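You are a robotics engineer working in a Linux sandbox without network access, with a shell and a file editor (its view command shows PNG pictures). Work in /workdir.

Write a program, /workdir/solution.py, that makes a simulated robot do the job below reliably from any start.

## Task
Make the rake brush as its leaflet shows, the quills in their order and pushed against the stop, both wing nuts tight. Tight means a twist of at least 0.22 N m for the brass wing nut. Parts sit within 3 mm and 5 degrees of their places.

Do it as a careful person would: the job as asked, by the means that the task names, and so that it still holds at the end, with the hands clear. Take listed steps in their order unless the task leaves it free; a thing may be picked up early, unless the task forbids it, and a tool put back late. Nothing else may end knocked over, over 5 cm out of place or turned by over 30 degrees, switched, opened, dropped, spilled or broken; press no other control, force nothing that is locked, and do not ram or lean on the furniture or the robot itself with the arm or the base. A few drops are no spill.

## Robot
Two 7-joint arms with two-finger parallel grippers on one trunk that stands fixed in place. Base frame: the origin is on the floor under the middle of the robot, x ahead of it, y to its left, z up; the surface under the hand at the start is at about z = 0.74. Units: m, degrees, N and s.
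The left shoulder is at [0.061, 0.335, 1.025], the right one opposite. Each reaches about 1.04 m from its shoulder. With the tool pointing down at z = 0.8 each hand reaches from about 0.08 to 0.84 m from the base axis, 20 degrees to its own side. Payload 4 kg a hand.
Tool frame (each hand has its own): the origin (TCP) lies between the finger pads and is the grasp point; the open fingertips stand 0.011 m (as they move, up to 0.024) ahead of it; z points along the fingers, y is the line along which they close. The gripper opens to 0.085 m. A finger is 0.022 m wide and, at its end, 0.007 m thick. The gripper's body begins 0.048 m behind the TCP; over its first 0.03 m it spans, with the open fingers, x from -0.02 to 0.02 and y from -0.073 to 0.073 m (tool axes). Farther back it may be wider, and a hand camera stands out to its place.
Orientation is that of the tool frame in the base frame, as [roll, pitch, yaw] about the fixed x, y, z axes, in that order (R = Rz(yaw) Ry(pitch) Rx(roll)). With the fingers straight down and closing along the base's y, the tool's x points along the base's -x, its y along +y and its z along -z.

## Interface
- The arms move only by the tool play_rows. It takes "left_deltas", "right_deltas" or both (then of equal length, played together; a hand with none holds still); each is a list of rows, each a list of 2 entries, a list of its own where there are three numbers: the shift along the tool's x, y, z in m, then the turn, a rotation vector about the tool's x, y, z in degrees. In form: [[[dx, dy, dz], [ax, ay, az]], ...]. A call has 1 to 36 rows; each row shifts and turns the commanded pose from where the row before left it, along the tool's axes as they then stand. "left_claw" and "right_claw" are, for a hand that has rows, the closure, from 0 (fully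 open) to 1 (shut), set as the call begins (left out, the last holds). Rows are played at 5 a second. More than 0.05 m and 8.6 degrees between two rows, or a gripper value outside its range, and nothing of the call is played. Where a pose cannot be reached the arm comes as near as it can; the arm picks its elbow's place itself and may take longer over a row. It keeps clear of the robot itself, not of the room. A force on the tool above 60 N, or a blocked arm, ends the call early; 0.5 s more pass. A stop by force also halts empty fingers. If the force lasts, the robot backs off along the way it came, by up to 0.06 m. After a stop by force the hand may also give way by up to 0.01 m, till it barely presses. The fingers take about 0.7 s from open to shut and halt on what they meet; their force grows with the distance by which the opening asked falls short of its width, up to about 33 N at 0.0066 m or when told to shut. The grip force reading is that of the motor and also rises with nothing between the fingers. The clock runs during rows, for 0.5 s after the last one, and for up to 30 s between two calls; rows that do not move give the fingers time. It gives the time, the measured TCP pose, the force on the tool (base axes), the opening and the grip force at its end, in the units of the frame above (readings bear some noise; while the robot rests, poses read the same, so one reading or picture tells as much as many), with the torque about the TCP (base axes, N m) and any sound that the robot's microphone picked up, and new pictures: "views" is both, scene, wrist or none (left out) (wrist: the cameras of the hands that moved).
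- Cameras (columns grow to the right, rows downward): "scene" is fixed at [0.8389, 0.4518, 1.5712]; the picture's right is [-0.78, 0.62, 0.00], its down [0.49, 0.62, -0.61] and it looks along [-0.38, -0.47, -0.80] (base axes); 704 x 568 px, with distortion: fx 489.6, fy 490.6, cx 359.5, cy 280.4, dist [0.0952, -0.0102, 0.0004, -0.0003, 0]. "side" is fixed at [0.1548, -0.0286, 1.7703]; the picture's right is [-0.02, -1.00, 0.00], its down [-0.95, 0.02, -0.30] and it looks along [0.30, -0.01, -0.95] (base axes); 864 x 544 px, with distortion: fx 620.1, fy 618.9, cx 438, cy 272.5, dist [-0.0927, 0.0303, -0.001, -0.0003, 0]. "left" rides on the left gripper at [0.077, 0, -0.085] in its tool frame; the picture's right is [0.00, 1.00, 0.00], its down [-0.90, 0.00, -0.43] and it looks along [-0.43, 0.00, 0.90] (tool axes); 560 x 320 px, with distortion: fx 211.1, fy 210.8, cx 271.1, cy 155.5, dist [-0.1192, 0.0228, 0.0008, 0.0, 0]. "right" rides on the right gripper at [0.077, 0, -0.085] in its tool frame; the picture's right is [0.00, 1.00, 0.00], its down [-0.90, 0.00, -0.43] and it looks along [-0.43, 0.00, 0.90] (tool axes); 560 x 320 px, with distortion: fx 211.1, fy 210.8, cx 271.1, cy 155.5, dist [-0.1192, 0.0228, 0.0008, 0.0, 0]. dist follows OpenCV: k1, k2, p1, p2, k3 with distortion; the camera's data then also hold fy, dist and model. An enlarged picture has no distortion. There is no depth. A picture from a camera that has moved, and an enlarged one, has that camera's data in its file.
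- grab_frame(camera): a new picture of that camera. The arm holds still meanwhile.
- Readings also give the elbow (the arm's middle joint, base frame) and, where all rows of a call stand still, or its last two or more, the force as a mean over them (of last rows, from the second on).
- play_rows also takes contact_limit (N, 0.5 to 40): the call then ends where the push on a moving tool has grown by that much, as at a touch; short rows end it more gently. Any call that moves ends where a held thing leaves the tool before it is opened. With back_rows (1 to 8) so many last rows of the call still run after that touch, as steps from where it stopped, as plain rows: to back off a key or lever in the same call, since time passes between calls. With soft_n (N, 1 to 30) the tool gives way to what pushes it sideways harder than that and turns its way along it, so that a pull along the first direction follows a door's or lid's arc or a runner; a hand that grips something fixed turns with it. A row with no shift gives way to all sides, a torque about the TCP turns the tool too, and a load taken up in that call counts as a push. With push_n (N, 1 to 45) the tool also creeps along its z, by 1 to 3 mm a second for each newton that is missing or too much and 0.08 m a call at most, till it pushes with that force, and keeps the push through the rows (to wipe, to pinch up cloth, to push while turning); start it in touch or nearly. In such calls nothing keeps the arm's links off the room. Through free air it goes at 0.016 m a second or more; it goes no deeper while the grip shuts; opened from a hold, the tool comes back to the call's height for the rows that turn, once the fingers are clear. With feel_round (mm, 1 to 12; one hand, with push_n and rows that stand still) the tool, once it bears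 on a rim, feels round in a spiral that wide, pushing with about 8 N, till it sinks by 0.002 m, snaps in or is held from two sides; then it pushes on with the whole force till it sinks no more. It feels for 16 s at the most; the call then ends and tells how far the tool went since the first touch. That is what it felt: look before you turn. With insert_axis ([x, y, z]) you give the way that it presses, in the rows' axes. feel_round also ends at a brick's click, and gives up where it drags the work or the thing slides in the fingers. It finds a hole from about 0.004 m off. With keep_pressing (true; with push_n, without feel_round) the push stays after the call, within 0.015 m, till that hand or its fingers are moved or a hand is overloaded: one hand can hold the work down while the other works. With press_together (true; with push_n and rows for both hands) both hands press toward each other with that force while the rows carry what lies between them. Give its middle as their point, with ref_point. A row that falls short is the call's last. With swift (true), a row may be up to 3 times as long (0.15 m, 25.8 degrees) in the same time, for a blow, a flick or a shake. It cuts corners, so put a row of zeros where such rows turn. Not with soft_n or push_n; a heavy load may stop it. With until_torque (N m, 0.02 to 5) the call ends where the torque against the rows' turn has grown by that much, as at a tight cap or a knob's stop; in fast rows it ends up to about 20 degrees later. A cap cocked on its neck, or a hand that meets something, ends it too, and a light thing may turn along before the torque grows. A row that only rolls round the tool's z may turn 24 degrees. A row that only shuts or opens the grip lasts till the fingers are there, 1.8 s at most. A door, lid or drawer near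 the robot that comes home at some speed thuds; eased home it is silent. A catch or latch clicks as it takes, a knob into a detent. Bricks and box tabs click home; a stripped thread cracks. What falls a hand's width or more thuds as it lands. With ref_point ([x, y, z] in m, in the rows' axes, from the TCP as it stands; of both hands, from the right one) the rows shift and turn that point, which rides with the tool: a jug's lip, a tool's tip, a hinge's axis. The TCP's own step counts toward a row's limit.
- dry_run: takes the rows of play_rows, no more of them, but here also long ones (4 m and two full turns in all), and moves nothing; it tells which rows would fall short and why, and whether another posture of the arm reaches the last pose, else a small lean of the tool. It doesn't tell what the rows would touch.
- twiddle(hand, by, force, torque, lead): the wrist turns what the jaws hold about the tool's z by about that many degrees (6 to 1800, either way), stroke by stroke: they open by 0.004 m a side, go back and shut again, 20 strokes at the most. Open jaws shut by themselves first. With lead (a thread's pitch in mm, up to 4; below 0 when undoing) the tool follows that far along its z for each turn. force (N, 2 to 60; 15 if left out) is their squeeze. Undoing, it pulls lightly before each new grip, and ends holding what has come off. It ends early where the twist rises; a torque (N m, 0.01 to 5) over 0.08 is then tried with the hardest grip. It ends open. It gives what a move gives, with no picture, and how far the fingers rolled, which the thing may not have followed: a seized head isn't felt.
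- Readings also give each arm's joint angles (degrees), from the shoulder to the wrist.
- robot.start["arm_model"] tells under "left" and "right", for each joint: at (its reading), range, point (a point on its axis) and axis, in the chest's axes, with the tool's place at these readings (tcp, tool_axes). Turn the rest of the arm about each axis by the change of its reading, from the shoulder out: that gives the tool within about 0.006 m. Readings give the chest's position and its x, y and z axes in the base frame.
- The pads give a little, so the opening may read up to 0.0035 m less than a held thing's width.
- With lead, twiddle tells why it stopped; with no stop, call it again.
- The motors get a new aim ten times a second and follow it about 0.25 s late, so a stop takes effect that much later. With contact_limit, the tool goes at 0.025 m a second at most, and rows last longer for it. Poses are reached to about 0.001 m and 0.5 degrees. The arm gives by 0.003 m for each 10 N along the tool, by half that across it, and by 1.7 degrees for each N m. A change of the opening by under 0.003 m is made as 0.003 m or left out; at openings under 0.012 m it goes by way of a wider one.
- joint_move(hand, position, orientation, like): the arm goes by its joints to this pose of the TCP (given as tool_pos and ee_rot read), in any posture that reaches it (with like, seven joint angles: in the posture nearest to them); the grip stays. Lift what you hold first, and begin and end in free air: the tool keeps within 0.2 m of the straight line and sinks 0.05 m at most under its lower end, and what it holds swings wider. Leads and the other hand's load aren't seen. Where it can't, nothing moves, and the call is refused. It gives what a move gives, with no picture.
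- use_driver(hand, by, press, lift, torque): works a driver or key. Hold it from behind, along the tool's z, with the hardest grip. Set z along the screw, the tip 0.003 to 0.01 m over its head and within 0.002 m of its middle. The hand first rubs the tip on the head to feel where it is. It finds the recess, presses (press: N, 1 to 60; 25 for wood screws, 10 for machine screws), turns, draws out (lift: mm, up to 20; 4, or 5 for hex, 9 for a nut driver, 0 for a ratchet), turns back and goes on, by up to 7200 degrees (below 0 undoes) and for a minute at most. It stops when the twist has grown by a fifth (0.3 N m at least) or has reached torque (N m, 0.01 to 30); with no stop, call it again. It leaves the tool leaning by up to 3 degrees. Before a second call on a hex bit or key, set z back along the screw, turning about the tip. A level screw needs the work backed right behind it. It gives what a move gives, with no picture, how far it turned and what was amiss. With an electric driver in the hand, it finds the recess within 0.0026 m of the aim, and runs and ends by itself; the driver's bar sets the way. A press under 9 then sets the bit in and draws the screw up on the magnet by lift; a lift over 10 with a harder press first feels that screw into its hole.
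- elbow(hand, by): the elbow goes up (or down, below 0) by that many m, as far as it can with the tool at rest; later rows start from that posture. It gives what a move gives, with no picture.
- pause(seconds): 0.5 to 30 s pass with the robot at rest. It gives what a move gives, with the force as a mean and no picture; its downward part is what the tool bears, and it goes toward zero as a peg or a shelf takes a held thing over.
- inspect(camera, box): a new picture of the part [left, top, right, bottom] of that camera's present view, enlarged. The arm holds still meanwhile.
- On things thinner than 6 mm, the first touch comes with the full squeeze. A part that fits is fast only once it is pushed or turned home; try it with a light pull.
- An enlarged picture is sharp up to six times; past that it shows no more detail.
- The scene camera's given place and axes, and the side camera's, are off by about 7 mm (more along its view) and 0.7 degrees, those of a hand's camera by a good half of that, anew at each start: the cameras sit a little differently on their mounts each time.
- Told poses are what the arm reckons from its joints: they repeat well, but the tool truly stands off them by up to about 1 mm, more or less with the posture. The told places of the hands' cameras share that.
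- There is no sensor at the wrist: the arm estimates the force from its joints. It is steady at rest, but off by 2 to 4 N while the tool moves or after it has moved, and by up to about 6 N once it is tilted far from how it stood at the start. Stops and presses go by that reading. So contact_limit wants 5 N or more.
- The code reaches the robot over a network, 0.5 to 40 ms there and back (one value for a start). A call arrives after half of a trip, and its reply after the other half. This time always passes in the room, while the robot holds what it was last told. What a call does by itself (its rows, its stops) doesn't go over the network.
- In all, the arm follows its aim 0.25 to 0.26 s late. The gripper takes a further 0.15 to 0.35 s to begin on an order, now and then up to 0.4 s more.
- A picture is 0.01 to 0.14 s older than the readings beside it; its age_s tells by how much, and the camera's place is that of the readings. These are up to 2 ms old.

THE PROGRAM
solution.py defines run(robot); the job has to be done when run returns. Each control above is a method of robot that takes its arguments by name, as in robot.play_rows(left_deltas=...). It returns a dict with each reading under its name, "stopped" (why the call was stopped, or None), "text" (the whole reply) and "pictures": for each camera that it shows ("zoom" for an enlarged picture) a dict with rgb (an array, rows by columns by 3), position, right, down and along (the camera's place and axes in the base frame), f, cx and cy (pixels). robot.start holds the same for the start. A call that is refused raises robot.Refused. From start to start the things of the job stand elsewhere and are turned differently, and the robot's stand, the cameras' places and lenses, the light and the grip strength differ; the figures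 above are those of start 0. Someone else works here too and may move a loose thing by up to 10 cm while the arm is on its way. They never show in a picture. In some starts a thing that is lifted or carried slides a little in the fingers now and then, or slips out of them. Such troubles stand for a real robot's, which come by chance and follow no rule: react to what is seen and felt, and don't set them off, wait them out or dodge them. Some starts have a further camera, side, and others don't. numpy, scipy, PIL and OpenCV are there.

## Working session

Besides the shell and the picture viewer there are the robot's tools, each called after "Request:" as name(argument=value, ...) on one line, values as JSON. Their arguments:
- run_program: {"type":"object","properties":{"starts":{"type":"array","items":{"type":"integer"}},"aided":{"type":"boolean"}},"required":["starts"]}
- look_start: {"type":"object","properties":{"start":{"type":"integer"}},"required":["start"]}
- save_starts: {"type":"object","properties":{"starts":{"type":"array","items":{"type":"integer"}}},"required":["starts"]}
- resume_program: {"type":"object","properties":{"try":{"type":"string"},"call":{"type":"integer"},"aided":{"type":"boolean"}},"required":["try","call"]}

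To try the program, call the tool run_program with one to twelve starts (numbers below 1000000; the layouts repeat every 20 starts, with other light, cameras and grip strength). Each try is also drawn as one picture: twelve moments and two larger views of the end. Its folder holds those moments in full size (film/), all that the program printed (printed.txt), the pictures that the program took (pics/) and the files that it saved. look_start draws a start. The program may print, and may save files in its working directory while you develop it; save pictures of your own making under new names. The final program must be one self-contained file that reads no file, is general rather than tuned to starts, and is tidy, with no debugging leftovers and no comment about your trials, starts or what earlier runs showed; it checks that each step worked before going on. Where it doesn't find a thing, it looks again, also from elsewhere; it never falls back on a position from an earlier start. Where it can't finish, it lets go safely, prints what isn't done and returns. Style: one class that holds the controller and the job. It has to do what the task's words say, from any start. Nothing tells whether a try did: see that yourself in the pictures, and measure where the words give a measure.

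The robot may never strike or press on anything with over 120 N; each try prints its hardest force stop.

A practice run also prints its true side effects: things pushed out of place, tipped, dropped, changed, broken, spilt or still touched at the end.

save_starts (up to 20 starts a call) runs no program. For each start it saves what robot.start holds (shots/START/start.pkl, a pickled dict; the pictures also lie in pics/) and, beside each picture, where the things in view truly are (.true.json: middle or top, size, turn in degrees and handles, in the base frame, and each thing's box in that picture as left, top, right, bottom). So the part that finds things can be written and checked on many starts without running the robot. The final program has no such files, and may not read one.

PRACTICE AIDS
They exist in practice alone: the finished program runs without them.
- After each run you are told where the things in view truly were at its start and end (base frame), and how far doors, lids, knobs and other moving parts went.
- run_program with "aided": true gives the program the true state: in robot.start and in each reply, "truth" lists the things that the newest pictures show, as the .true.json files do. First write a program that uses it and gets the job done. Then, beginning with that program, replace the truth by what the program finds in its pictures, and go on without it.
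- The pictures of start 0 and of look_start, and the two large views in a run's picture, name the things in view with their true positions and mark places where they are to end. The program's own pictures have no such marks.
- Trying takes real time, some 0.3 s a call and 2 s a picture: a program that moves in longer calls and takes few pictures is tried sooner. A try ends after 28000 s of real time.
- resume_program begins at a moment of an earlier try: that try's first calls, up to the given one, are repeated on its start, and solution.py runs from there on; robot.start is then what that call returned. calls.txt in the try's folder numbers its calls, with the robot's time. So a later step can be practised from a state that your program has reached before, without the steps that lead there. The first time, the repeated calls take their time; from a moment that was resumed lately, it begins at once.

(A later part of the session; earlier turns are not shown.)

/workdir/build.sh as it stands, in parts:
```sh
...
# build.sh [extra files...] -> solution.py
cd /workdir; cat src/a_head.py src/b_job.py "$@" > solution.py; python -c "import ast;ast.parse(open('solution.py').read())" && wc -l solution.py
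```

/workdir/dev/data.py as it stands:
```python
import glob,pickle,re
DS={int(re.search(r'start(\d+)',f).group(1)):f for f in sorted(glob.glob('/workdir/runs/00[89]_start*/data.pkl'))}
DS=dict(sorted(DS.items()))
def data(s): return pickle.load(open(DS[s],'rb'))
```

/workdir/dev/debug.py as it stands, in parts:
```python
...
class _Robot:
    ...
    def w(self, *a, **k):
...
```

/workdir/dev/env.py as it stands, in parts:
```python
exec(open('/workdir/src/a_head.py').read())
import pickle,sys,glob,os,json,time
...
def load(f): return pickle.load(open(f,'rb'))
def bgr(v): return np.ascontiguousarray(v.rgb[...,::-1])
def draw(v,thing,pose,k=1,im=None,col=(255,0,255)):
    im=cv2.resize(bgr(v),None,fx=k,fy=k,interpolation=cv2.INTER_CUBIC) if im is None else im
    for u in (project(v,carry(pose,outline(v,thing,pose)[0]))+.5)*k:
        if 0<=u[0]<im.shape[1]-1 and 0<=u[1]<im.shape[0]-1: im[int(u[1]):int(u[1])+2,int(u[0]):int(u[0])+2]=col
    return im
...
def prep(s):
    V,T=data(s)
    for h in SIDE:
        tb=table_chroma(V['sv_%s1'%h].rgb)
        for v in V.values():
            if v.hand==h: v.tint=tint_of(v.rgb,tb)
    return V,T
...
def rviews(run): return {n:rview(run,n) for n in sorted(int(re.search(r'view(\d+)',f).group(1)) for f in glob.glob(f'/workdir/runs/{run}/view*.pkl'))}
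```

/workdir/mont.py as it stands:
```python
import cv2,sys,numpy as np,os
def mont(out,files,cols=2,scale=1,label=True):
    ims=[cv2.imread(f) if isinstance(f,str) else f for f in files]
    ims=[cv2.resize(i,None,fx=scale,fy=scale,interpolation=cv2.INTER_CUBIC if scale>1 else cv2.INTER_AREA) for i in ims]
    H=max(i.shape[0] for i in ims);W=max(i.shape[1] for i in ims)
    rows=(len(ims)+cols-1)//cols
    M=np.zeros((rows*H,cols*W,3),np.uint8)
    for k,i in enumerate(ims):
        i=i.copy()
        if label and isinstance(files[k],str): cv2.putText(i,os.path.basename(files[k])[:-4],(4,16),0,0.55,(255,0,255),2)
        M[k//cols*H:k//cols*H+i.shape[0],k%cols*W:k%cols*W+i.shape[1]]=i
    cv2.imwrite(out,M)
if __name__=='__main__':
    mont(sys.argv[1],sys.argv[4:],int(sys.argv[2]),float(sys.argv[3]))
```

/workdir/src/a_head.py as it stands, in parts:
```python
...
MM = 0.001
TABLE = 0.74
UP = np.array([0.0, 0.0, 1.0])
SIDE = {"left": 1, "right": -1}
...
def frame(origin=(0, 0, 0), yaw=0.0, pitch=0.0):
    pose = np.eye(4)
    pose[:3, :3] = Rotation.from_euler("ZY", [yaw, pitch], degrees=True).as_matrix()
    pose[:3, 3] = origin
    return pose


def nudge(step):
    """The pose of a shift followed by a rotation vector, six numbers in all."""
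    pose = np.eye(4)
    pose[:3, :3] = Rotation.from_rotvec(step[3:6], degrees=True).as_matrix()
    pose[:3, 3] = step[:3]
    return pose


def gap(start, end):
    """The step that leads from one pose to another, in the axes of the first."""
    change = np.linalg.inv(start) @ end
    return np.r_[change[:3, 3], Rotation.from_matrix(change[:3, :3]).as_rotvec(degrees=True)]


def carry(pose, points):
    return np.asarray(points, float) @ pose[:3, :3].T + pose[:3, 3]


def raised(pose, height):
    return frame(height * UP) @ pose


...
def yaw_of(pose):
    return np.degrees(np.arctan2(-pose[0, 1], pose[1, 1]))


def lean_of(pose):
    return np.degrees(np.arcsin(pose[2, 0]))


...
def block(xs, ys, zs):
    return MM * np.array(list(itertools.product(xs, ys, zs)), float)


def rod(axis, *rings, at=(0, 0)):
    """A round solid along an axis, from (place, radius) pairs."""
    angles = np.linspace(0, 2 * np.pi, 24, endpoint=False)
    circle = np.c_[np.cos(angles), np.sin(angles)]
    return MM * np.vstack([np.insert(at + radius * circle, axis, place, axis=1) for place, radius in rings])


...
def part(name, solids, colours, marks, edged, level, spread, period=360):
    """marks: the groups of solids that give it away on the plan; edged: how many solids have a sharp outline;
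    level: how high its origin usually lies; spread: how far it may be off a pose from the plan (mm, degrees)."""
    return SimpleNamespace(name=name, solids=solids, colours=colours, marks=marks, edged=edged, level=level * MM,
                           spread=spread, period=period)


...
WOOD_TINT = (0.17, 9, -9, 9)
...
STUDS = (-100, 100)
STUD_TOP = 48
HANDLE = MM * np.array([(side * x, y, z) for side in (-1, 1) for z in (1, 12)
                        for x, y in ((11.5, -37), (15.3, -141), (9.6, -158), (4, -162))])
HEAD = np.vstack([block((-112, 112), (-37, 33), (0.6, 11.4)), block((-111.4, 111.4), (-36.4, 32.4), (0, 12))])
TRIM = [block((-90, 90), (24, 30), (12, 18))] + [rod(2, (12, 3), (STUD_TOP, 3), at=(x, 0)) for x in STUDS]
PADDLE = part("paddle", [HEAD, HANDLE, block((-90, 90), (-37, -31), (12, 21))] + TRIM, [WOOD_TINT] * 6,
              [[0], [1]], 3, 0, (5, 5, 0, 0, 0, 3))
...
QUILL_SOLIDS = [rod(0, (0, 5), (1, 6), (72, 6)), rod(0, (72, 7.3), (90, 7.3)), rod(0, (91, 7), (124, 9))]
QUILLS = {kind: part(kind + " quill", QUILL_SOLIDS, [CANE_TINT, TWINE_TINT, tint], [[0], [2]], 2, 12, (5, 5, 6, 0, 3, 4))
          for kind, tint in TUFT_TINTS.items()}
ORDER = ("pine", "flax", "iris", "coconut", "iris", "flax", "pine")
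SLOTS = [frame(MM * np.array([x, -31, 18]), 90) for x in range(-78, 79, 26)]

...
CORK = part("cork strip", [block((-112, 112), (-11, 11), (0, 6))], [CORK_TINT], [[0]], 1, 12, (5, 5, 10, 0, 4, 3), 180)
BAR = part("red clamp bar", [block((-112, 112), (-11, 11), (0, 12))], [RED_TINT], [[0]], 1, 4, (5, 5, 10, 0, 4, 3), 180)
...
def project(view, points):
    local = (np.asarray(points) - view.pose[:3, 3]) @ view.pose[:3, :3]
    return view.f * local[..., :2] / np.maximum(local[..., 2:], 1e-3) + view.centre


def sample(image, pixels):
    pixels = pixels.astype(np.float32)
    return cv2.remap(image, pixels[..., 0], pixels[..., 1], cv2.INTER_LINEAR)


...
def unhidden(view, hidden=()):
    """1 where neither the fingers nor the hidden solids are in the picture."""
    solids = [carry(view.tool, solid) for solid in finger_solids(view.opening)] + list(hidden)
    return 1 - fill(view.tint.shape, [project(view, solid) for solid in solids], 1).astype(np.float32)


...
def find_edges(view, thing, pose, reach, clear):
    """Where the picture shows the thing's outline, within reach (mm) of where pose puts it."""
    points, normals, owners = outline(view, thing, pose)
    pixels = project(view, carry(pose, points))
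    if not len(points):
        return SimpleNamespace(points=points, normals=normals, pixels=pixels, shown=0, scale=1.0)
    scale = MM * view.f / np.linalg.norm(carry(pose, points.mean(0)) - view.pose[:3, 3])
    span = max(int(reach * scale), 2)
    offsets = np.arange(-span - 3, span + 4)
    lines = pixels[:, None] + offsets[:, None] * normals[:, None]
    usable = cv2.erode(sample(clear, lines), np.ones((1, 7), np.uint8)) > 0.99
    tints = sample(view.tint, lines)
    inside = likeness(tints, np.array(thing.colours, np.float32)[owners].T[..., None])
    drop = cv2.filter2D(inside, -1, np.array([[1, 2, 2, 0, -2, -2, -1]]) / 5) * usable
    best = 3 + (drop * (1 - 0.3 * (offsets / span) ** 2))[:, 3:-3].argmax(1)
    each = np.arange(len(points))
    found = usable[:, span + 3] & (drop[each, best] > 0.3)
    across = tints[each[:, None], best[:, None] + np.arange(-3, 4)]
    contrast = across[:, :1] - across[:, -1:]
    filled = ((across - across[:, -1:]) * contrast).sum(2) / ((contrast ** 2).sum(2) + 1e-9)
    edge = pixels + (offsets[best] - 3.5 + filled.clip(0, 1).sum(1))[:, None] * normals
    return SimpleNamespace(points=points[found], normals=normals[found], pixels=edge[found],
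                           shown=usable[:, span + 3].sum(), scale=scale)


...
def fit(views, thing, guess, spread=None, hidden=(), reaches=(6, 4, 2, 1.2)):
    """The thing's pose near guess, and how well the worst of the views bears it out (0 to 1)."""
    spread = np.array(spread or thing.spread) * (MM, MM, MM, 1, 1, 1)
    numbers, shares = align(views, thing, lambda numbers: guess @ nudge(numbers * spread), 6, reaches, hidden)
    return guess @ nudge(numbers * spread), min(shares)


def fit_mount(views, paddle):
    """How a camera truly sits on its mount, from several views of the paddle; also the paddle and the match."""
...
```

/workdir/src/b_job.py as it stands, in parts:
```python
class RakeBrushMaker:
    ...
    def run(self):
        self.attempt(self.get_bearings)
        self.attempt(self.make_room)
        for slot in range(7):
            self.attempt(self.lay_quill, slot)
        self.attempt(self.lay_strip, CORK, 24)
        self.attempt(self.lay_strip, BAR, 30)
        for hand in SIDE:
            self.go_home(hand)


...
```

View /workdir/v/a.png

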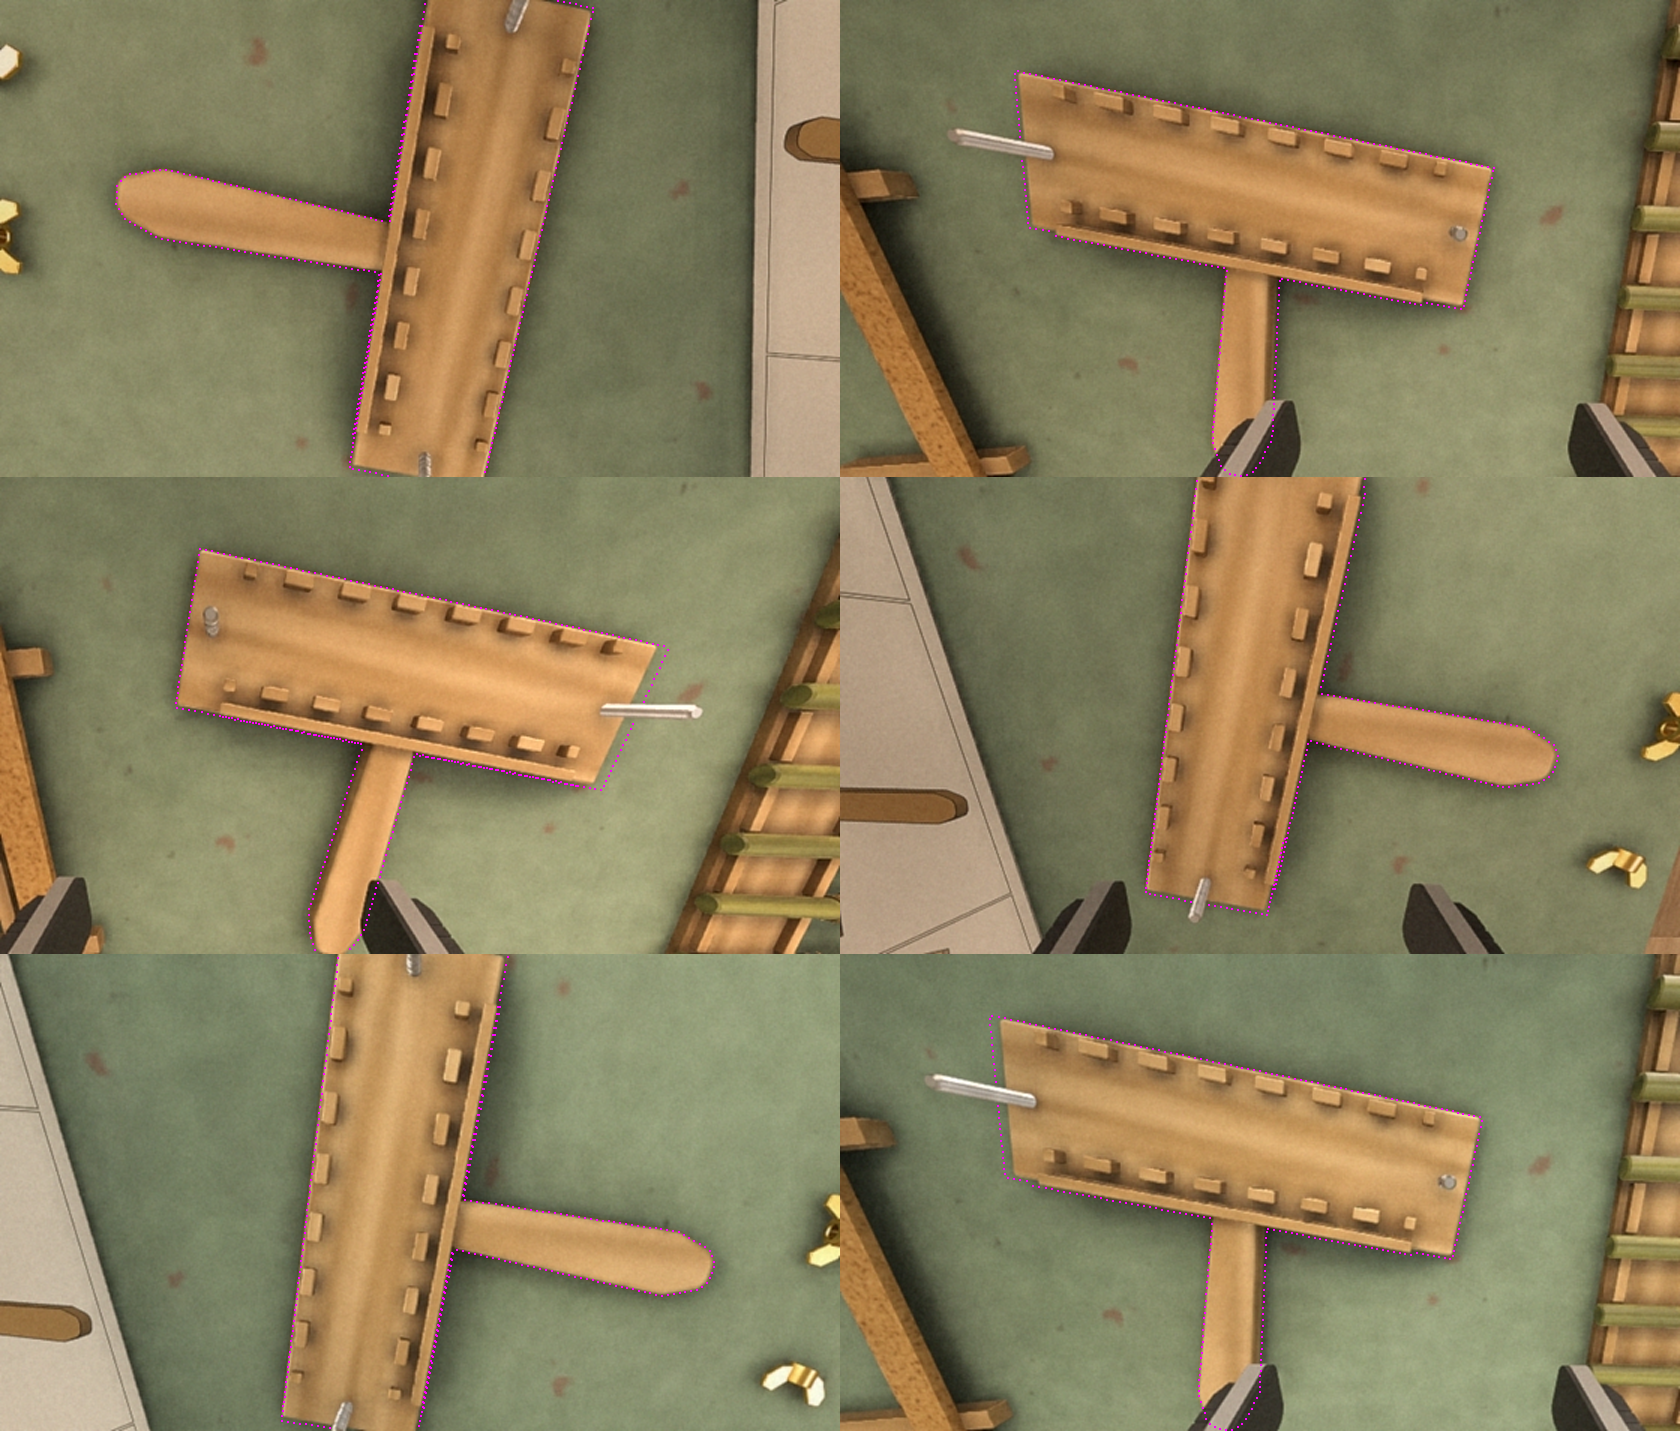

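```bash
cd /workdir && cat > dev/ba.py <<'EOF'
exec(open('/workdir/dev/env.py').read())
names='hx y0 y1 top rail railx raily hw0 hw1 hy1 hw2 hy2 hw3 hy3 htop bot f asp'.split()
S0=np.array([112,-37,33,12,21,90,-37,11.5,15.3,-141,9.6,-158,4,-162,12,0,0,0.])
SP=np.array([3,3,3,3,3,3,3,3,3,5,3,3,3,3,3,2,1e-3,1e-3]) if len(sys.argv)<2 else np.array([3,3,3,3,3,3,3,3,3,5,3,3,3,3,3,2,1,1])
def solids(S):
    p=SimpleNamespace(**dict(zip(names,S)))
    H=block((-p.hx,p.hx),(p.y0,p.y1),(p.bot,p.top))
    Hd=MM*np.array([(sd*x,y,z) for sd in(-1,1) for z in(p.bot,p.htop) for x,y in((p.hw0,p.y0),(p.hw1,p.hy1),(p.hw2,p.hy2),(p.hw3,p.hy3))])
    return [H,Hd,block((-p.railx,p.railx),(p.raily,-31),(p.top,p.rail))]
def weights(th,pts):
    # barycentric weights of points on vertex pairs
    Vv=np.vstack(th.solids[:3]); own=np.concatenate([[i]*len(s) for i,s in enumerate(th.solids[:3])])
    I,J=np.array([(i,j) for i in range(len(Vv)) for j in range(i) if own[i]==own[j]]).T
    d=Vv[J]-Vv[I]; t=(((pts[:,None]-Vv[I])*d).sum(2)/(d*d).sum(1)).clip(0,1)
    e=np.linalg.norm(pts[:,None]-Vv[I]-t[...,None]*d,axis=2); k=e.argmin(1); W=np.zeros((len(pts),len(Vv))); r=np.arange(len(pts))
    W[r,I[k]]=1-t[r,k]; W[r,J[k]]=t[r,k]; return W
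G=[]
for s in DS:
    V,T=prep(s); t=T['rake brush paddle'][0]; P0=frame([*t['centre'][:2],TABLE],t['yaw'])@frame((0,0.0645,0))
    for h in SIDE: G.append([[V[f'cal_{h}{i}'] for i in range(3)]+[V[f'sv_{h}{i}'] for i in range(2)],P0])
for run in sorted(glob.glob('/workdir/runs/01*')):
    V=list(rviews(os.path.basename(run)).values())
    if len(V)<12: continue
    t=V[7].truth[0]; P0=frame([*t['centre'][:2],TABLE],t['yaw'])@frame((0,0.0645,0))
    G+=[[V[4:8]+V[2:4],P0],[V[8:12]+V[:2],P0]]
for g in G:
    e,p,sh=fit_mount(g[0][:-2],g[1]); g[1]=p; x=np.zeros(9+6*len(g[0])); x[:6]=gap(np.eye(4),e); g.append(x)
S=S0.copy()
for it,reach in enumerate((6,4,3,2,2,1.5)):
    th=part('p',solids(S)+[block((-90,90),(24,30),(10,16))]+TRIM[1:],[WOOD_TINT]*6,[],3,0,None)
    A=np.diag(1/SP**2); b=(S-S0)/SP**2; keep=[]; rms=[]
    for vs,P,x in G:
        sp=np.r_[[4e-3]*3,[.6]*3,1,1,50,np.tile([4e-4]*3+[.06]*3,len(vs))]
        def setp(x,S):
            for i,v in enumerate(vs):
                if not hasattr(v,'f0'): v.f0=v.f
                v.pose=v.told@nudge(x[:6])@nudge(x[9+6*i:15+6*i]); v.f=v.f0*(1+S[-2]/100)*np.array([1,1+S[-1]/100])
            return P@frame((x[6],x[7],0),x[8])
        pose=setp(x,S); E=[]
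        for v in vs:
            f=v.f; v.f=f[0]; e=find_edges(v,th,pose,reach,unhidden(v)); v.f=f; E.append(e)
        W=[weights(th,e.points) if len(e.points) else np.zeros((0,32)) for e in E]
        def res(x,S):
            pose=setp(x,S); Vv=np.vstack(solids(S))
            return np.concatenate([((project(v,carry(pose,w@Vv))-e.pixels)*e.normals).sum(1) for v,e,w in zip(vs,E,W)])
        r=res(x,S); sl=np.concatenate([np.full(len(e.points),max(.7,reach*e.scale/3)) for e in E]); w=0.25/(1+(r/sl)**2)
        Jx=np.stack([(res(x+d*sp*1e-3,S)-r)/1e-3 for d in np.eye(len(x))]); Js=np.stack([(res(x,S+d*1e-3)-r)/1e-3 for d in np.eye(len(S))])
        H=Jx*w@Jx.T+np.eye(len(x)); B=Jx*w@Js.T; gx=Jx*w@r+x/sp
        A+=Js*w@Js.T-B.T@np.linalg.solve(H,B); b+=Js*w@r-B.T@np.linalg.solve(H,gx); keep.append((H,B,gx,sp)); rms.append(np.median(abs(r)))
    dS=-np.linalg.solve(A,b); S=S+dS
    for g,(H,B,gx,sp) in zip(G,keep): g[2]=g[2]-sp*np.linalg.solve(H,gx+B@dS)
    print('%.3f'%np.mean(rms),' '.join(f'{n} {v:.2f}' for n,v in zip(names,S)),flush=True)
print('sd',np.sqrt(np.diag(np.linalg.inv(A))))
X=np.array([g[2][:6] for g in G])*[1e3,1e3,1e3,1,1,1]; print('mount mean',X.mean(0),'sd',X.std(0)); print(X[-2:])
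print('view noise',np.concatenate([g[2][9:].reshape(-1,6) for g in G]).std(0)*[1e3,1e3,1e3,1,1,1])
EOF
(python dev/ba.py > /tmp/ba1.txt 2>&1 &) ; python dev/ba.py 1 > /tmp/ba2.txt 2>&1; sleep 5; cat /tmp/ba1.txt /tmp/ba2.txt
```

```text
0.441 hx 112.56 y0 -37.45 y1 34.14 top 8.68 rail 15.78 railx 91.00 raily -37.36 hw0 11.87 hw1 15.50 hy1 -141.06 hw2 9.54 hy2 -158.09 hw3 4.51 hy3 -162.06 htop 13.22 bot 3.06 f 0.00 asp -0.00
0.209 hx 112.83 y0 -37.62 y1 34.30 top 7.83 rail 17.48 railx 90.31 raily -37.13 hw0 11.92 hw1 15.54 hy1 -141.19 hw2 9.49 hy2 -158.21 hw3 4.56 hy3 -162.10 htop 13.13 bot 3.57 f 0.00 asp -0.00
0.180 hx 112.90 y0 -37.68 y1 34.33 top 7.63 rail 18.23 railx 90.15 raily -37.06 hw0 11.92 hw1 15.55 hy1 -141.22 hw2 9.48 hy2 -158.24 hw3 4.60 hy3 -162.11 htop 13.11 bot 3.67 f 0.00 asp -0.00
0.174 hx 112.94 y0 -37.72 y1 34.33 top 7.52 rail 18.70 railx 90.08 raily -37.02 hw0 11.92 hw1 15.55 hy1 -141.24 hw2 9.47 hy2 -158.26 hw3 4.61 hy3 -162.10 htop 13.11 bot 3.70 f 0.00 asp -0.00
0.171 hx 112.96 y0 -37.73 y1 34.34 top 7.48 rail 18.90 railx 90.04 raily -37.00 hw0 11.92 hw1 15.55 hy1 -141.24 hw2 9.46 hy2 -158.26 hw3 4.61 hy3 -162.10 htop 13.11 bot 3.70 f 0.00 asp -0.00
0.170 hx 112.97 y0 -37.75 y1 34.34 top 7.45 rail 19.03 railx 89.98 raily -36.99 hw0 11.92 hw1 15.56 hy1 -141.25 hw2 9.47 hy2 -158.27 hw3 4.60 hy3 -162.09 htop 13.10 bot 3.69 f 0.00 asp -0.00
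sd [0.0928 1.2992 1.3009 0.6468 0.7408 0.4256 1.2995 0.0423 0.0424 1.3262 0.2075 1.3331 0.3646 1.3038 0.6555 0.6481 0.001  0.001 ]
mount mean [ 1.185  -0.556   0.0134 -0.0522  0.0272 -0.0635] sd [2.1686 2.6723 4.7501 0.2082 0.2605 0.2607]
[[-2.8021 -2.0766  2.4052 -0.4181 -0.0864 -0.5201]
 [ 0.5936 -4.5904  2.8368  0.005   0.0783 -0.1706]]
view noise [0.0873 0.0824 0.0814 0.0113 0.0115 0.0074]
0.441 hx 112.38 y0 -37.48 y1 34.04 top 7.80 rail 14.73 railx 90.95 raily -37.40 hw0 11.88 hw1 15.51 hy1 -141.09 hw2 9.55 hy2 -158.07 hw3 4.51 hy3 -162.04 htop 11.97 bot 1.78 f 0.77 asp -0.11
0.206 hx 112.69 y0 -37.64 y1 34.25 top 7.04 rail 16.59 railx 90.27 raily -37.16 hw0 11.93 hw1 15.55 hy1 -141.21 hw2 9.49 hy2 -158.21 hw3 4.54 hy3 -162.09 htop 12.05 bot 2.48 f 0.66 asp -0.10
0.175 hx 112.79 y0 -37.70 y1 34.28 top 6.84 rail 17.34 railx 90.14 raily -37.09 hw0 11.93 hw1 15.56 hy1 -141.26 hw2 9.49 hy2 -158.22 hw3 4.58 hy3 -162.11 htop 12.07 bot 2.65 f 0.63 asp -0.10
0.169 hx 112.83 y0 -37.74 y1 34.29 top 6.77 rail 17.82 railx 90.10 raily -37.05 hw0 11.93 hw1 15.56 hy1 -141.27 hw2 9.49 hy2 -158.22 hw3 4.61 hy3 -162.11 htop 12.11 bot 2.71 f 0.60 asp -0.10
0.167 hx 112.85 y0 -37.76 y1 34.29 top 6.74 rail 18.01 railx 90.04 raily -37.04 hw0 11.93 hw1 15.56 hy1 -141.28 hw2 9.50 hy2 -158.22 hw3 4.63 hy3 -162.11 htop 12.12 bot 2.73 f 0.59 asp -0.10
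0.166 hx 112.86 y0 -37.77 y1 34.29 top 6.74 rail 18.14 railx 89.99 raily -37.03 hw0 11.94 hw1 15.56 hy1 -141.29 hw2 9.50 hy2 -158.22 hw3 4.63 hy3 -162.10 htop 12.14 bot 2.74 f 0.58 asp -0.10
sd [0.0984 1.2993 1.301  0.6653 0.7713 0.4469 1.2995 0.0424 0.0425 1.3264 0.2085 1.3332 0.3602 1.3039 0.6886 0.687  0.1292 0.0423]
mount mean [ 1.1593 -0.6833 -0.2988 -0.038   0.0333 -0.064 ] sd [2.2    2.6932 4.7692 0.2132 0.2533 0.2624]
[[-2.6844 -2.1833  2.1516 -0.3954 -0.1238 -0.5157]
 [ 0.337  -4.7014  2.5817  0.022   0.1461 -0.178 ]]
view noise [0.0852 0.0789 0.0764 0.0109 0.0112 0.0072]
```

```bash
cd /workdir && cat > dev/t11.py <<'EOF'
exec(open('/workdir/dev/env.py').read())
V=rviews('010_start0'); o=[]
def crop(v,p,r=70,k=4):
    u=project(v,carry(frame((.56,-.033,TABLE),-100),np.array(p)*MM)); c=cv2.getRectSubPix(bgr(v),(2*r,int(1.5*r)),tuple(map(float,u))); return cv2.resize(c,None,fx=k,fy=k,interpolation=cv2.INTER_CUBIC)
o=[crop(V[14],(0,-37,10)),crop(V[16],(0,-37,10)),crop(V[16],(100,0,10)),crop(V[127],(-100,0,10)),crop(V[133],(100,-10,10)),crop(V[133],(0,-80,10))]
mont('/workdir/v/a.png',o,3)
EOF
python dev/t11.py; ls runs/00[2-6]*/ | head -60
```

```text
runs/002_start0/:
calls.txt
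film
film.png
leaf.pkl
leaf.png
leafl.pkl
leafl.png
leafz.pkl
leafz.png
pad.pkl
pad.png
pad_r.pkl
pad_r.png
pics
printed.txt
solution.py

runs/003_start0/:
calls.txt
film
film.png
l0.pkl
l0.png
l1.pkl
l1.png
l2.pkl
l2.png
leaf1.pkl
leaf1.png
leaf2.pkl
leaf2.png
nutA_obl.pkl
nutA_obl.png
nutA_obl2.pkl
nutA_obl2.png
nutA_top.pkl
nutA_top.png
nutB_obl.pkl
nutB_obl.png
nutB_top.pkl
nutB_top.png
pad_obl.pkl
pad_obl.png
pad_obl2.pkl
pad_obl2.png
pad_top.pkl
pad_top.png
pics
printed.txt
quill_obl.pkl
quill_obl.png
quill_obl2.pkl
quill_obl2.png
quill_top.pkl
quill_top.png
quill_top2.pkl
quill_top2.png
solution.py
```

View /workdir/v/a.png

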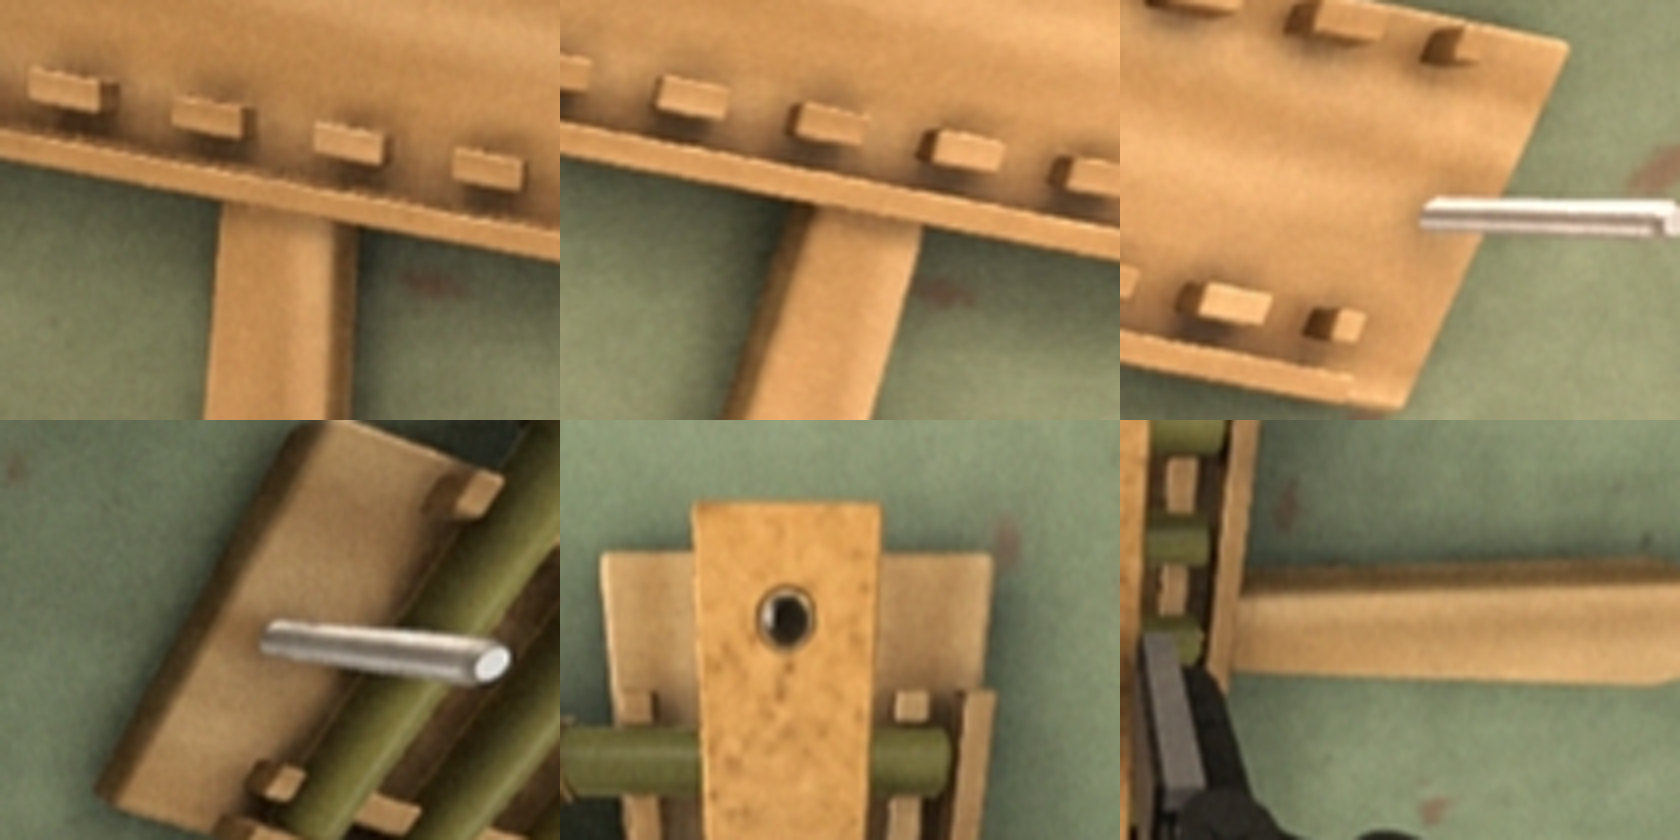

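```bash
cd /workdir && python - <<'EOF'
s=open('src/a_head.py').read()
old=s[s.index("    across = tints[each[:, None]"):s.index("    edge = pixels + (offsets[best]")]
new='''    across = sample(view.rgb, lines)[each[:, None], best[:, None] + np.arange(-3, 4)] + 1.0
    beyond = across[:, -1:] / np.linalg.norm(across[:, -1:], axis=2, keepdims=True)
    foreign = across - beyond * (across * beyond).sum(2, keepdims=True)
    filled = (foreign * foreign[:, :1]).sum(2) / ((foreign[:, :1] ** 2).sum(2) + 1e-9)
'''
open('src/a_head.py','w').write(s.replace(old,new))
s=open('dev/ba.py').read()
s=s.replace("htop bot f asp'","htop bot hbot bias f asp'").replace("12,0,0,0.])","12,0,0,0,0,0.])").replace("3,3,2,1e-3,1e-3]","3,3,2,2,1,1e-3,1e-3]").replace("3,3,2,1,1]","3,3,2,2,1,1,1]")
s=s.replace("for z in(p.bot,p.htop)","for z in(p.hbot,p.htop)").replace("*e.normals).sum(1) for v,e,w in zip(vs,E,W)])","*e.normals).sum(1) for v,e,w in zip(vs,E,W)])+S[-3]").replace("(6,4,3,2,2,1.5)","(6,4,3,2,2)")
open('dev/ba.py','w').write(s)
EOF
(python dev/ba.py > /tmp/ba1.txt 2>&1 &) ; python dev/ba.py 1 > /tmp/ba2.txt 2>&1; sleep 5; tail -6 /tmp/ba1.txt; tail -6 /tmp/ba2.txt
```

```text
0.168 hx 111.80 y0 -37.51 y1 33.03 top 8.38 rail 18.91 railx 89.74 raily -36.83 hw0 11.07 hw1 14.87 hy1 -141.27 hw2 9.05 hy2 -157.90 hw3 4.58 hy3 -161.57 htop 13.46 bot 3.47 hbot 3.70 bias 0.19 f 0.00 asp -0.00
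sd [0.1407 1.2995 1.3056 0.629  0.7136 0.4876 1.2996 0.0663 0.0677 1.3268 0.2122 1.3347 0.3424 1.3045 0.6287 0.6597 0.6506 0.065  0.001  0.001 ]
mount mean [ 1.2309 -0.6686  0.4888 -0.0649  0.0192 -0.0643] sd [2.1894 2.6398 4.7596 0.2094 0.2614 0.2569]
[[-2.7732 -2.0575  2.7519 -0.3996 -0.0965 -0.5212]
 [ 0.4234 -4.5021  3.2478  0.0453  0.1095 -0.1583]]
view noise [0.0729 0.0805 0.0834 0.0108 0.01   0.0086]
0.168 hx 111.83 y0 -37.53 y1 33.06 top 8.24 rail 18.84 railx 89.76 raily -36.84 hw0 11.10 hw1 14.89 hy1 -141.32 hw2 9.07 hy2 -157.91 hw3 4.59 hy3 -161.58 htop 13.29 bot 3.38 hbot 3.54 bias 0.16 f 0.11 asp -0.09
sd [0.1434 1.2995 1.3068 0.6593 0.7482 0.4852 1.2997 0.0761 0.0774 1.3271 0.2142 1.3343 0.3453 1.3048 0.6716 0.7377 0.7215 0.0798 0.157  0.0423]
mount mean [ 1.2334 -0.653   0.438  -0.0617  0.0187 -0.0635] sd [2.1972 2.6477 4.7587 0.2093 0.2623 0.2588]
[[-2.7606 -2.0722  2.6955 -0.4047 -0.1009 -0.5266]
 [ 0.383  -4.4852  3.1886  0.0499  0.1193 -0.1548]]
view noise [0.073  0.0784 0.0806 0.0105 0.0099 0.0084]
```

```bash
cd /workdir && python - <<'EOF'
s=open('src/a_head.py').read()
old=s[s.index("HANDLE = MM"):s.index("PADDLE = part(")]
new='''HEAD = block((-112, 112), (-37.3, 33.2), (0.5, 10))
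HANDLE = MM * np.array([(side * x, y, z) for side in (-1, 1) for z in (3, 14.5)
                        for x, y in ((11.2, -37), (15, -141.3), (9.2, -158), (4.6, -161.7))])
STOP = block((-90, 90), (-37, -31), (10, 20))
TRIM = [block((-90, 90), (24, 30), (10, 17))] + [rod(2, (10, 3), (STUD_TOP, 3), at=(x, 0)) for x in STUDS]
'''
s=s.replace(old,new).replace("[HEAD, HANDLE, block((-90, 90), (-37, -31), (12, 21))] + TRIM","[HEAD, HANDLE, STOP] + TRIM").replace("[x, -31, 18]","[x, -31, 16]")
open('src/a_head.py','w').write(s)
s=open('src/b_job.py').read()
s=s.replace("CORK, 24","CORK, 22").replace("BAR, 30","BAR, 28")
open('src/b_job.py','w').write(s)
EOF
cat > dev/t12.py <<'EOF'
exec(open('/workdir/dev/env.py').read())
run='010_start0'; V=rviews(run); F=load(f'/workdir/runs/{run}/fits.pkl')
f=lambda a:' '.join('%6.1f'%x for x in a)
for h,ns in (('right',[12,14,16,18]),('left',[22,24,26,28])):
    e,p,sh=fit_mount([V[n] for n in ns],frame((.56,-.033,TABLE),-100)); print(f(gap(np.eye(4),e)*[1e3,1e3,1e3,1,1,1]),sh,p[:2,3])
    for v in V.values():
        if v.hand==h: v.pose=v.told@e
named={t.name:t for t in [PADDLE,CORK,BAR,*QUILLS.values()]}
for i,(ns,name,g,a,k,p,sh) in enumerate(F):
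    if len(ns)==1 and name!='paddle' and (a or k) :
        g=raised(g,-0.002) if g[2,3]<TABLE+0.031 else raised(g,0.0035 if 'quill' in name else 0.002)
    p2,s2=fit([V[n] for n in ns],named[name],g,*a,**k)
    print(i+1,name[:6],ns,'%.2f'%s2,f((p2[:3,3]-TABLE*UP)*1e3),f([yaw_of(p2),lean_of(p2)]))
EOF
python dev/t12.py
```

```text
  -2.8   -1.3    1.4   -0.3   -0.1   -0.6 0.9936708860759493 [ 0.5608 -0.0327]
   0.3   -3.3    2.1    0.3    0.2   -0.1 0.9899328859060402 [ 0.5583 -0.0334]
1 pine q [32] 0.96  549.0 -219.9    9.2  -91.6   -0.7
2 pine q [32, 34] 0.76  550.7 -219.6   12.0  -91.4    1.2
3 pine q [38] 0.64  543.4   48.9   43.3   -9.7    0.0
4 paddle [38] 0.96  560.1  -32.7    0.0 -100.0    0.0
5 paddle [43] 0.99  561.9  -30.4    0.0  -99.9    0.0
6 pine q [43] 0.96  545.0   52.1   16.0   -9.8    0.0
7 flax q [45] 0.96  624.1 -220.9    9.1  -91.6   -0.6
8 flax q [45, 47] 0.91  625.2 -220.7   11.1  -91.3    1.4
9 flax q [51] 0.68  542.0   26.0   42.5   -9.5    0.0
10 paddle [51] 0.96  561.2  -30.1    0.0  -99.8    0.0
11 paddle [56] 0.99  561.7  -30.5    0.0  -99.9    0.0
12 flax q [56] 0.94  542.1   26.2   16.0   -9.6    0.0
13 iris q [58] 0.92  510.7 -218.4    9.6  -91.6   -0.7
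14 iris q [58, 60] 0.88  512.0 -218.5   11.8  -91.2    1.5
15 iris q [64] 0.51  536.6   -0.6   44.3   -9.4   -0.2
16 paddle [64] 0.81  560.9  -30.1    0.0  -99.8    0.0
17 paddle [69] 0.99  562.2  -30.6    0.0  -99.9    0.0
18 iris q [69] 0.91  536.7    0.2   16.0   -9.2    0.0
19 coconu [71] 0.94  586.7 -219.7    8.6  -91.5   -0.8
20 coconu [71, 73] 0.89  588.0 -219.8   11.4  -91.1    1.2
21 coconu [77] 0.77  534.2  -26.1   42.6   -9.6    0.3
22 paddle [77] 0.88  560.9  -30.6    0.0  -99.8    0.0
23 paddle [82] 0.97  561.8  -30.6    0.0  -99.9    0.0
24 coconu [82] 0.96  533.0  -26.3   16.0   -9.3    0.0
25 iris q [84] 0.95  396.6 -215.3    8.6  -91.5   -0.7
26 iris q [84, 86] 0.86  398.2 -215.8   11.6  -91.2    1.2
27 iris q [90] 0.58  529.3  -52.5   43.6   -9.3   -0.1
28 paddle [90] 0.89  561.0  -30.8    0.0  -99.9    0.0
29 paddle [95] 0.97  561.7  -30.5    0.0  -99.9    0.0
30 iris q [95] 0.87  528.4  -51.9   16.0   -9.6    0.0
31 flax q [97] 0.96  435.3 -216.6    9.5  -91.2   -0.6
32 flax q [97, 99] 0.85  436.5 -216.9   11.7  -91.0    1.2
33 flax q [103] 0.70  524.1  -76.4   43.3   -9.7   -0.0
34 paddle [103] 0.93  561.2  -31.1    0.0 -100.1    0.0
35 paddle [108] 1.00  561.7  -30.5    0.0  -99.9    0.0
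36 flax q [108] 0.90  523.0  -76.6   16.0  -10.1    0.0
37 pine q [110] 1.00  473.8 -217.3    9.1  -91.4   -0.7
38 pine q [110, 112] 0.91  475.1 -217.5   11.6  -91.1    1.3
39 pine q [116] 0.64  520.2 -102.4   42.4   -9.6    0.1
40 paddle [116] 0.94  561.1  -30.2    0.0 -100.1    0.0
41 paddle [121] 0.96  561.4  -32.8    0.0  -99.8    0.0
42 pine q [121] 0.92  518.7 -104.7   16.0   -9.6    0.0
43 cork s [125] 0.96  480.5  167.5   10.5    5.4   -0.1
44 cork s [125, 127] 0.95  479.8  166.9   12.3    5.3    0.3
45 cork s [131] 0.90  560.1  -34.9   60.4  -99.7   -0.1
46 paddle [131] 1.00  558.6  -33.3    0.0 -100.0    0.0
47 cork s [133] 0.80  559.4  -32.8   53.0 -100.2    0.1
48 paddle [133] 1.00  559.0  -33.4    0.0 -100.0    0.0
49 paddle [138] 0.98  558.6  -33.4    0.0 -100.0    0.0
50 cork s [138] 0.78  558.7  -34.5   22.4 -100.1   -0.3
51 red cl [140] 0.99  611.2  310.7   -0.9    2.8    0.1
52 red cl [140, 142] 1.00  610.3  309.8    1.2    2.7    0.4
53 red cl [146] 1.00  556.6  -34.1   59.6  -99.8   -0.6
54 paddle [146] 1.00  559.1  -33.2    0.0 -100.1    0.0
55 red cl [148] 0.99  558.9  -32.9   53.5 -100.3   -0.2
56 paddle [148] 0.99  559.0  -33.5    0.0 -100.0    0.0
57 paddle [153] 0.99  558.7  -33.6    0.0 -100.1    0.0
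58 red cl [153] 1.00  558.9  -33.9   28.0 -100.1    0.4
```

```bash
cd /workdir && cat > dev/t13.py <<'EOF'
exec(open('/workdir/dev/env.py').read())
run='010_start0'; V=rviews(run); F=load(f'/workdir/runs/{run}/fits.pkl')
for h,ns in (('right',[12,14,16,18]),):
    e,p,sh=fit_mount([V[n] for n in ns],frame((.56,-.033,TABLE),-100))
    for v in V.values():
        if v.hand==h: v.pose=v.told@e
named={t.name:t for t in [PADDLE,CORK,BAR,*QUILLS.values()]}; o=[]
for i in (2,14,20,3,15,21):
    ns,name,g,a,k,p,sh=F[i-1]; th=named[name]
    if len(ns)==1: p=raised(p,0.003)
    p2,s2=fit([V[n] for n in ns],th,p,*a,**k); v=V[ns[-1]]
    im=draw(v,th,p2,3); E=find_edges(v,th,p2,2,unhidden(v))
    for u in ((E.pixels+.5)*3).astype(int): cv2.circle(im,tuple(u),2,(255,255,0),-1)
    c=int(project(v,carry(p2,(.06,0,0)))[0]*3); o.append(im[:,c-140:c+140])
mont('/workdir/v/a.png',o,6)
EOF
python dev/t13.py
```

```text
(no output)
```

View /workdir/v/a.png

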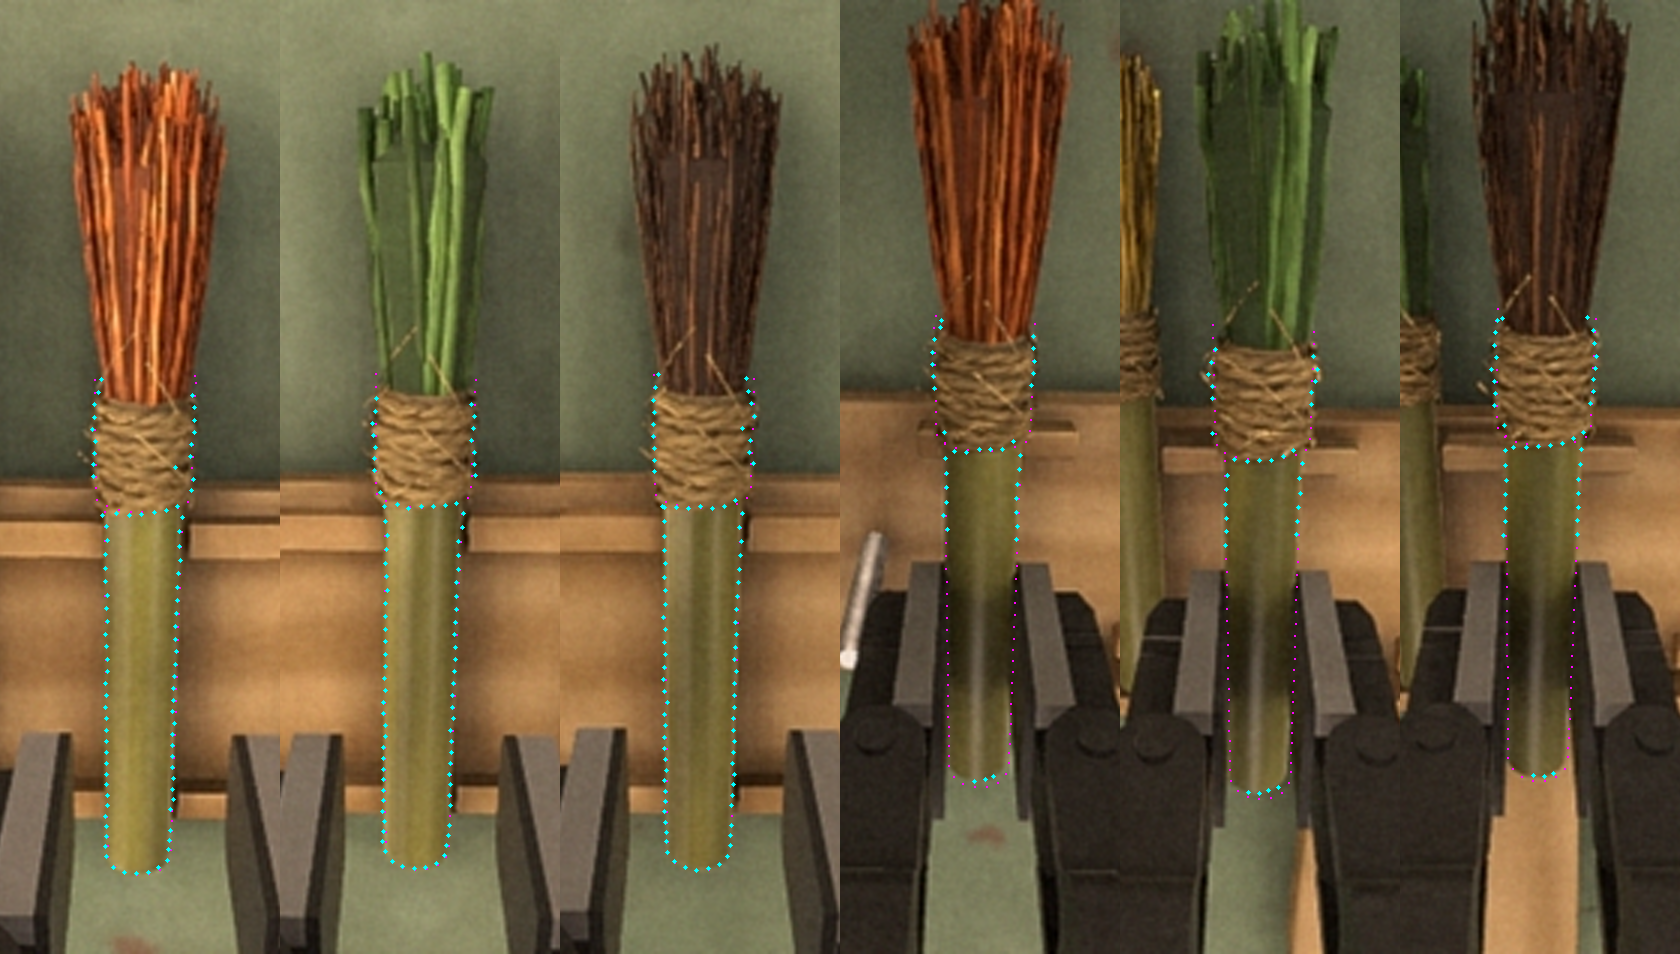

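```bash
cd /workdir && cat > dev/t14.py <<'EOF'
exec(open('/workdir/dev/env.py').read())
run='010_start0'; V=rviews(run); F=load(f'/workdir/runs/{run}/fits.pkl')
e,p,sh=fit_mount([V[n] for n in [12,14,16,18]],frame((.56,-.033,TABLE),-100))
for v in V.values():
    if v.hand=='right': v.pose=v.told@e
named={t.name:t for t in QUILLS.values()}
for L,r,rb,Lb,ch in [(72,6,7.3,90,1),(72,6,7.2,86.5,1),(72,6,7.0,86.5,1),(72,5.9,7.0,86.5,1),(72,6,6.8,86.5,1),(71,6,7.0,86.5,1),(73,6,7.0,86.5,1),(72,6,7.0,86.5,.5)]:
    QUILL_SOLIDS[:2]=[rod(0,(0,r-ch),(ch,r),(L,r)),rod(0,(L,rb),(Lb,rb))]; R=[]
    for ns,name,g,a,k,p,sh in F:
        if len(ns)==2 and name in named:
            p2,s2=fit([V[n] for n in ns],named[name],raised(p,.003),*a,**k); p1,s1=fit([V[ns[1]]],named[name],p2); p0,s0=fit([V[ns[0]]],named[name],p2)
            R.append([s2,(carry(p2,(.037,0,0))[2]-TABLE)*1e3,lean_of(p2),p2[1,3]*1e3,s1,(carry(p1,(.037,0,0))[2]-TABLE)*1e3,lean_of(p1),(carry(p0,(.037,0,0))[2]-TABLE)*1e3,lean_of(p0)])
    print(L,r,rb,Lb,ch,np.round(np.mean(R,0),2),np.round(np.std(R,0),2))
EOF
python dev/t14.py
```

```text
72 6 7.3 90 1 [   0.86   12.47    1.5  -218.42    0.9    11.48    1.35    8.8     0.77] [0.05 0.29 0.09 1.6  0.02 0.46 0.38 0.33 0.12]
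72 6 7.2 86.5 1 [   0.85   12.66    1.75 -218.44    0.87   11.36    1.45   10.08    0.84] [0.04 0.25 0.09 1.73 0.02 0.44 0.44 0.63 0.15]
72 6 7.0 86.5 1 [   0.84   12.81    1.97 -218.47    0.86   11.56    1.77   10.48    1.14] [0.03 0.3  0.13 1.59 0.02 0.98 0.68 0.47 0.14]
72 5.9 7.0 86.5 1 [   0.85   13.02    1.94 -218.52    0.86   12.61    2.23   10.66    1.12] [0.01 0.29 0.12 1.62 0.02 0.71 0.58 0.39 0.19]
72 6 6.8 86.5 1 [   0.82   12.87    2.08 -218.5     0.83   11.81    1.99   10.79    1.31] [0.03 0.25 0.18 1.7  0.02 0.82 0.57 0.26 0.2 ]
71 6 7.0 86.5 1 [   0.84   12.78    1.17 -219.02    0.84   11.31    0.48   11.02    0.78] [0.01 0.26 0.11 1.73 0.03 0.99 0.66 0.22 0.21]
73 6 7.0 86.5 1 [   0.81   12.69    2.67 -217.91    0.87   12.53    3.28   10.18    2.13] [0.03 0.35 0.25 1.51 0.02 0.82 0.53 1.49 0.53]
72 6 7.0 86.5 0.5 [   0.84   12.63    2.23 -218.53    0.86   11.36    2.18    9.99    1.4 ] [0.03 0.3  0.13 1.63 0.02 0.99 0.65 0.59 0.19]
```

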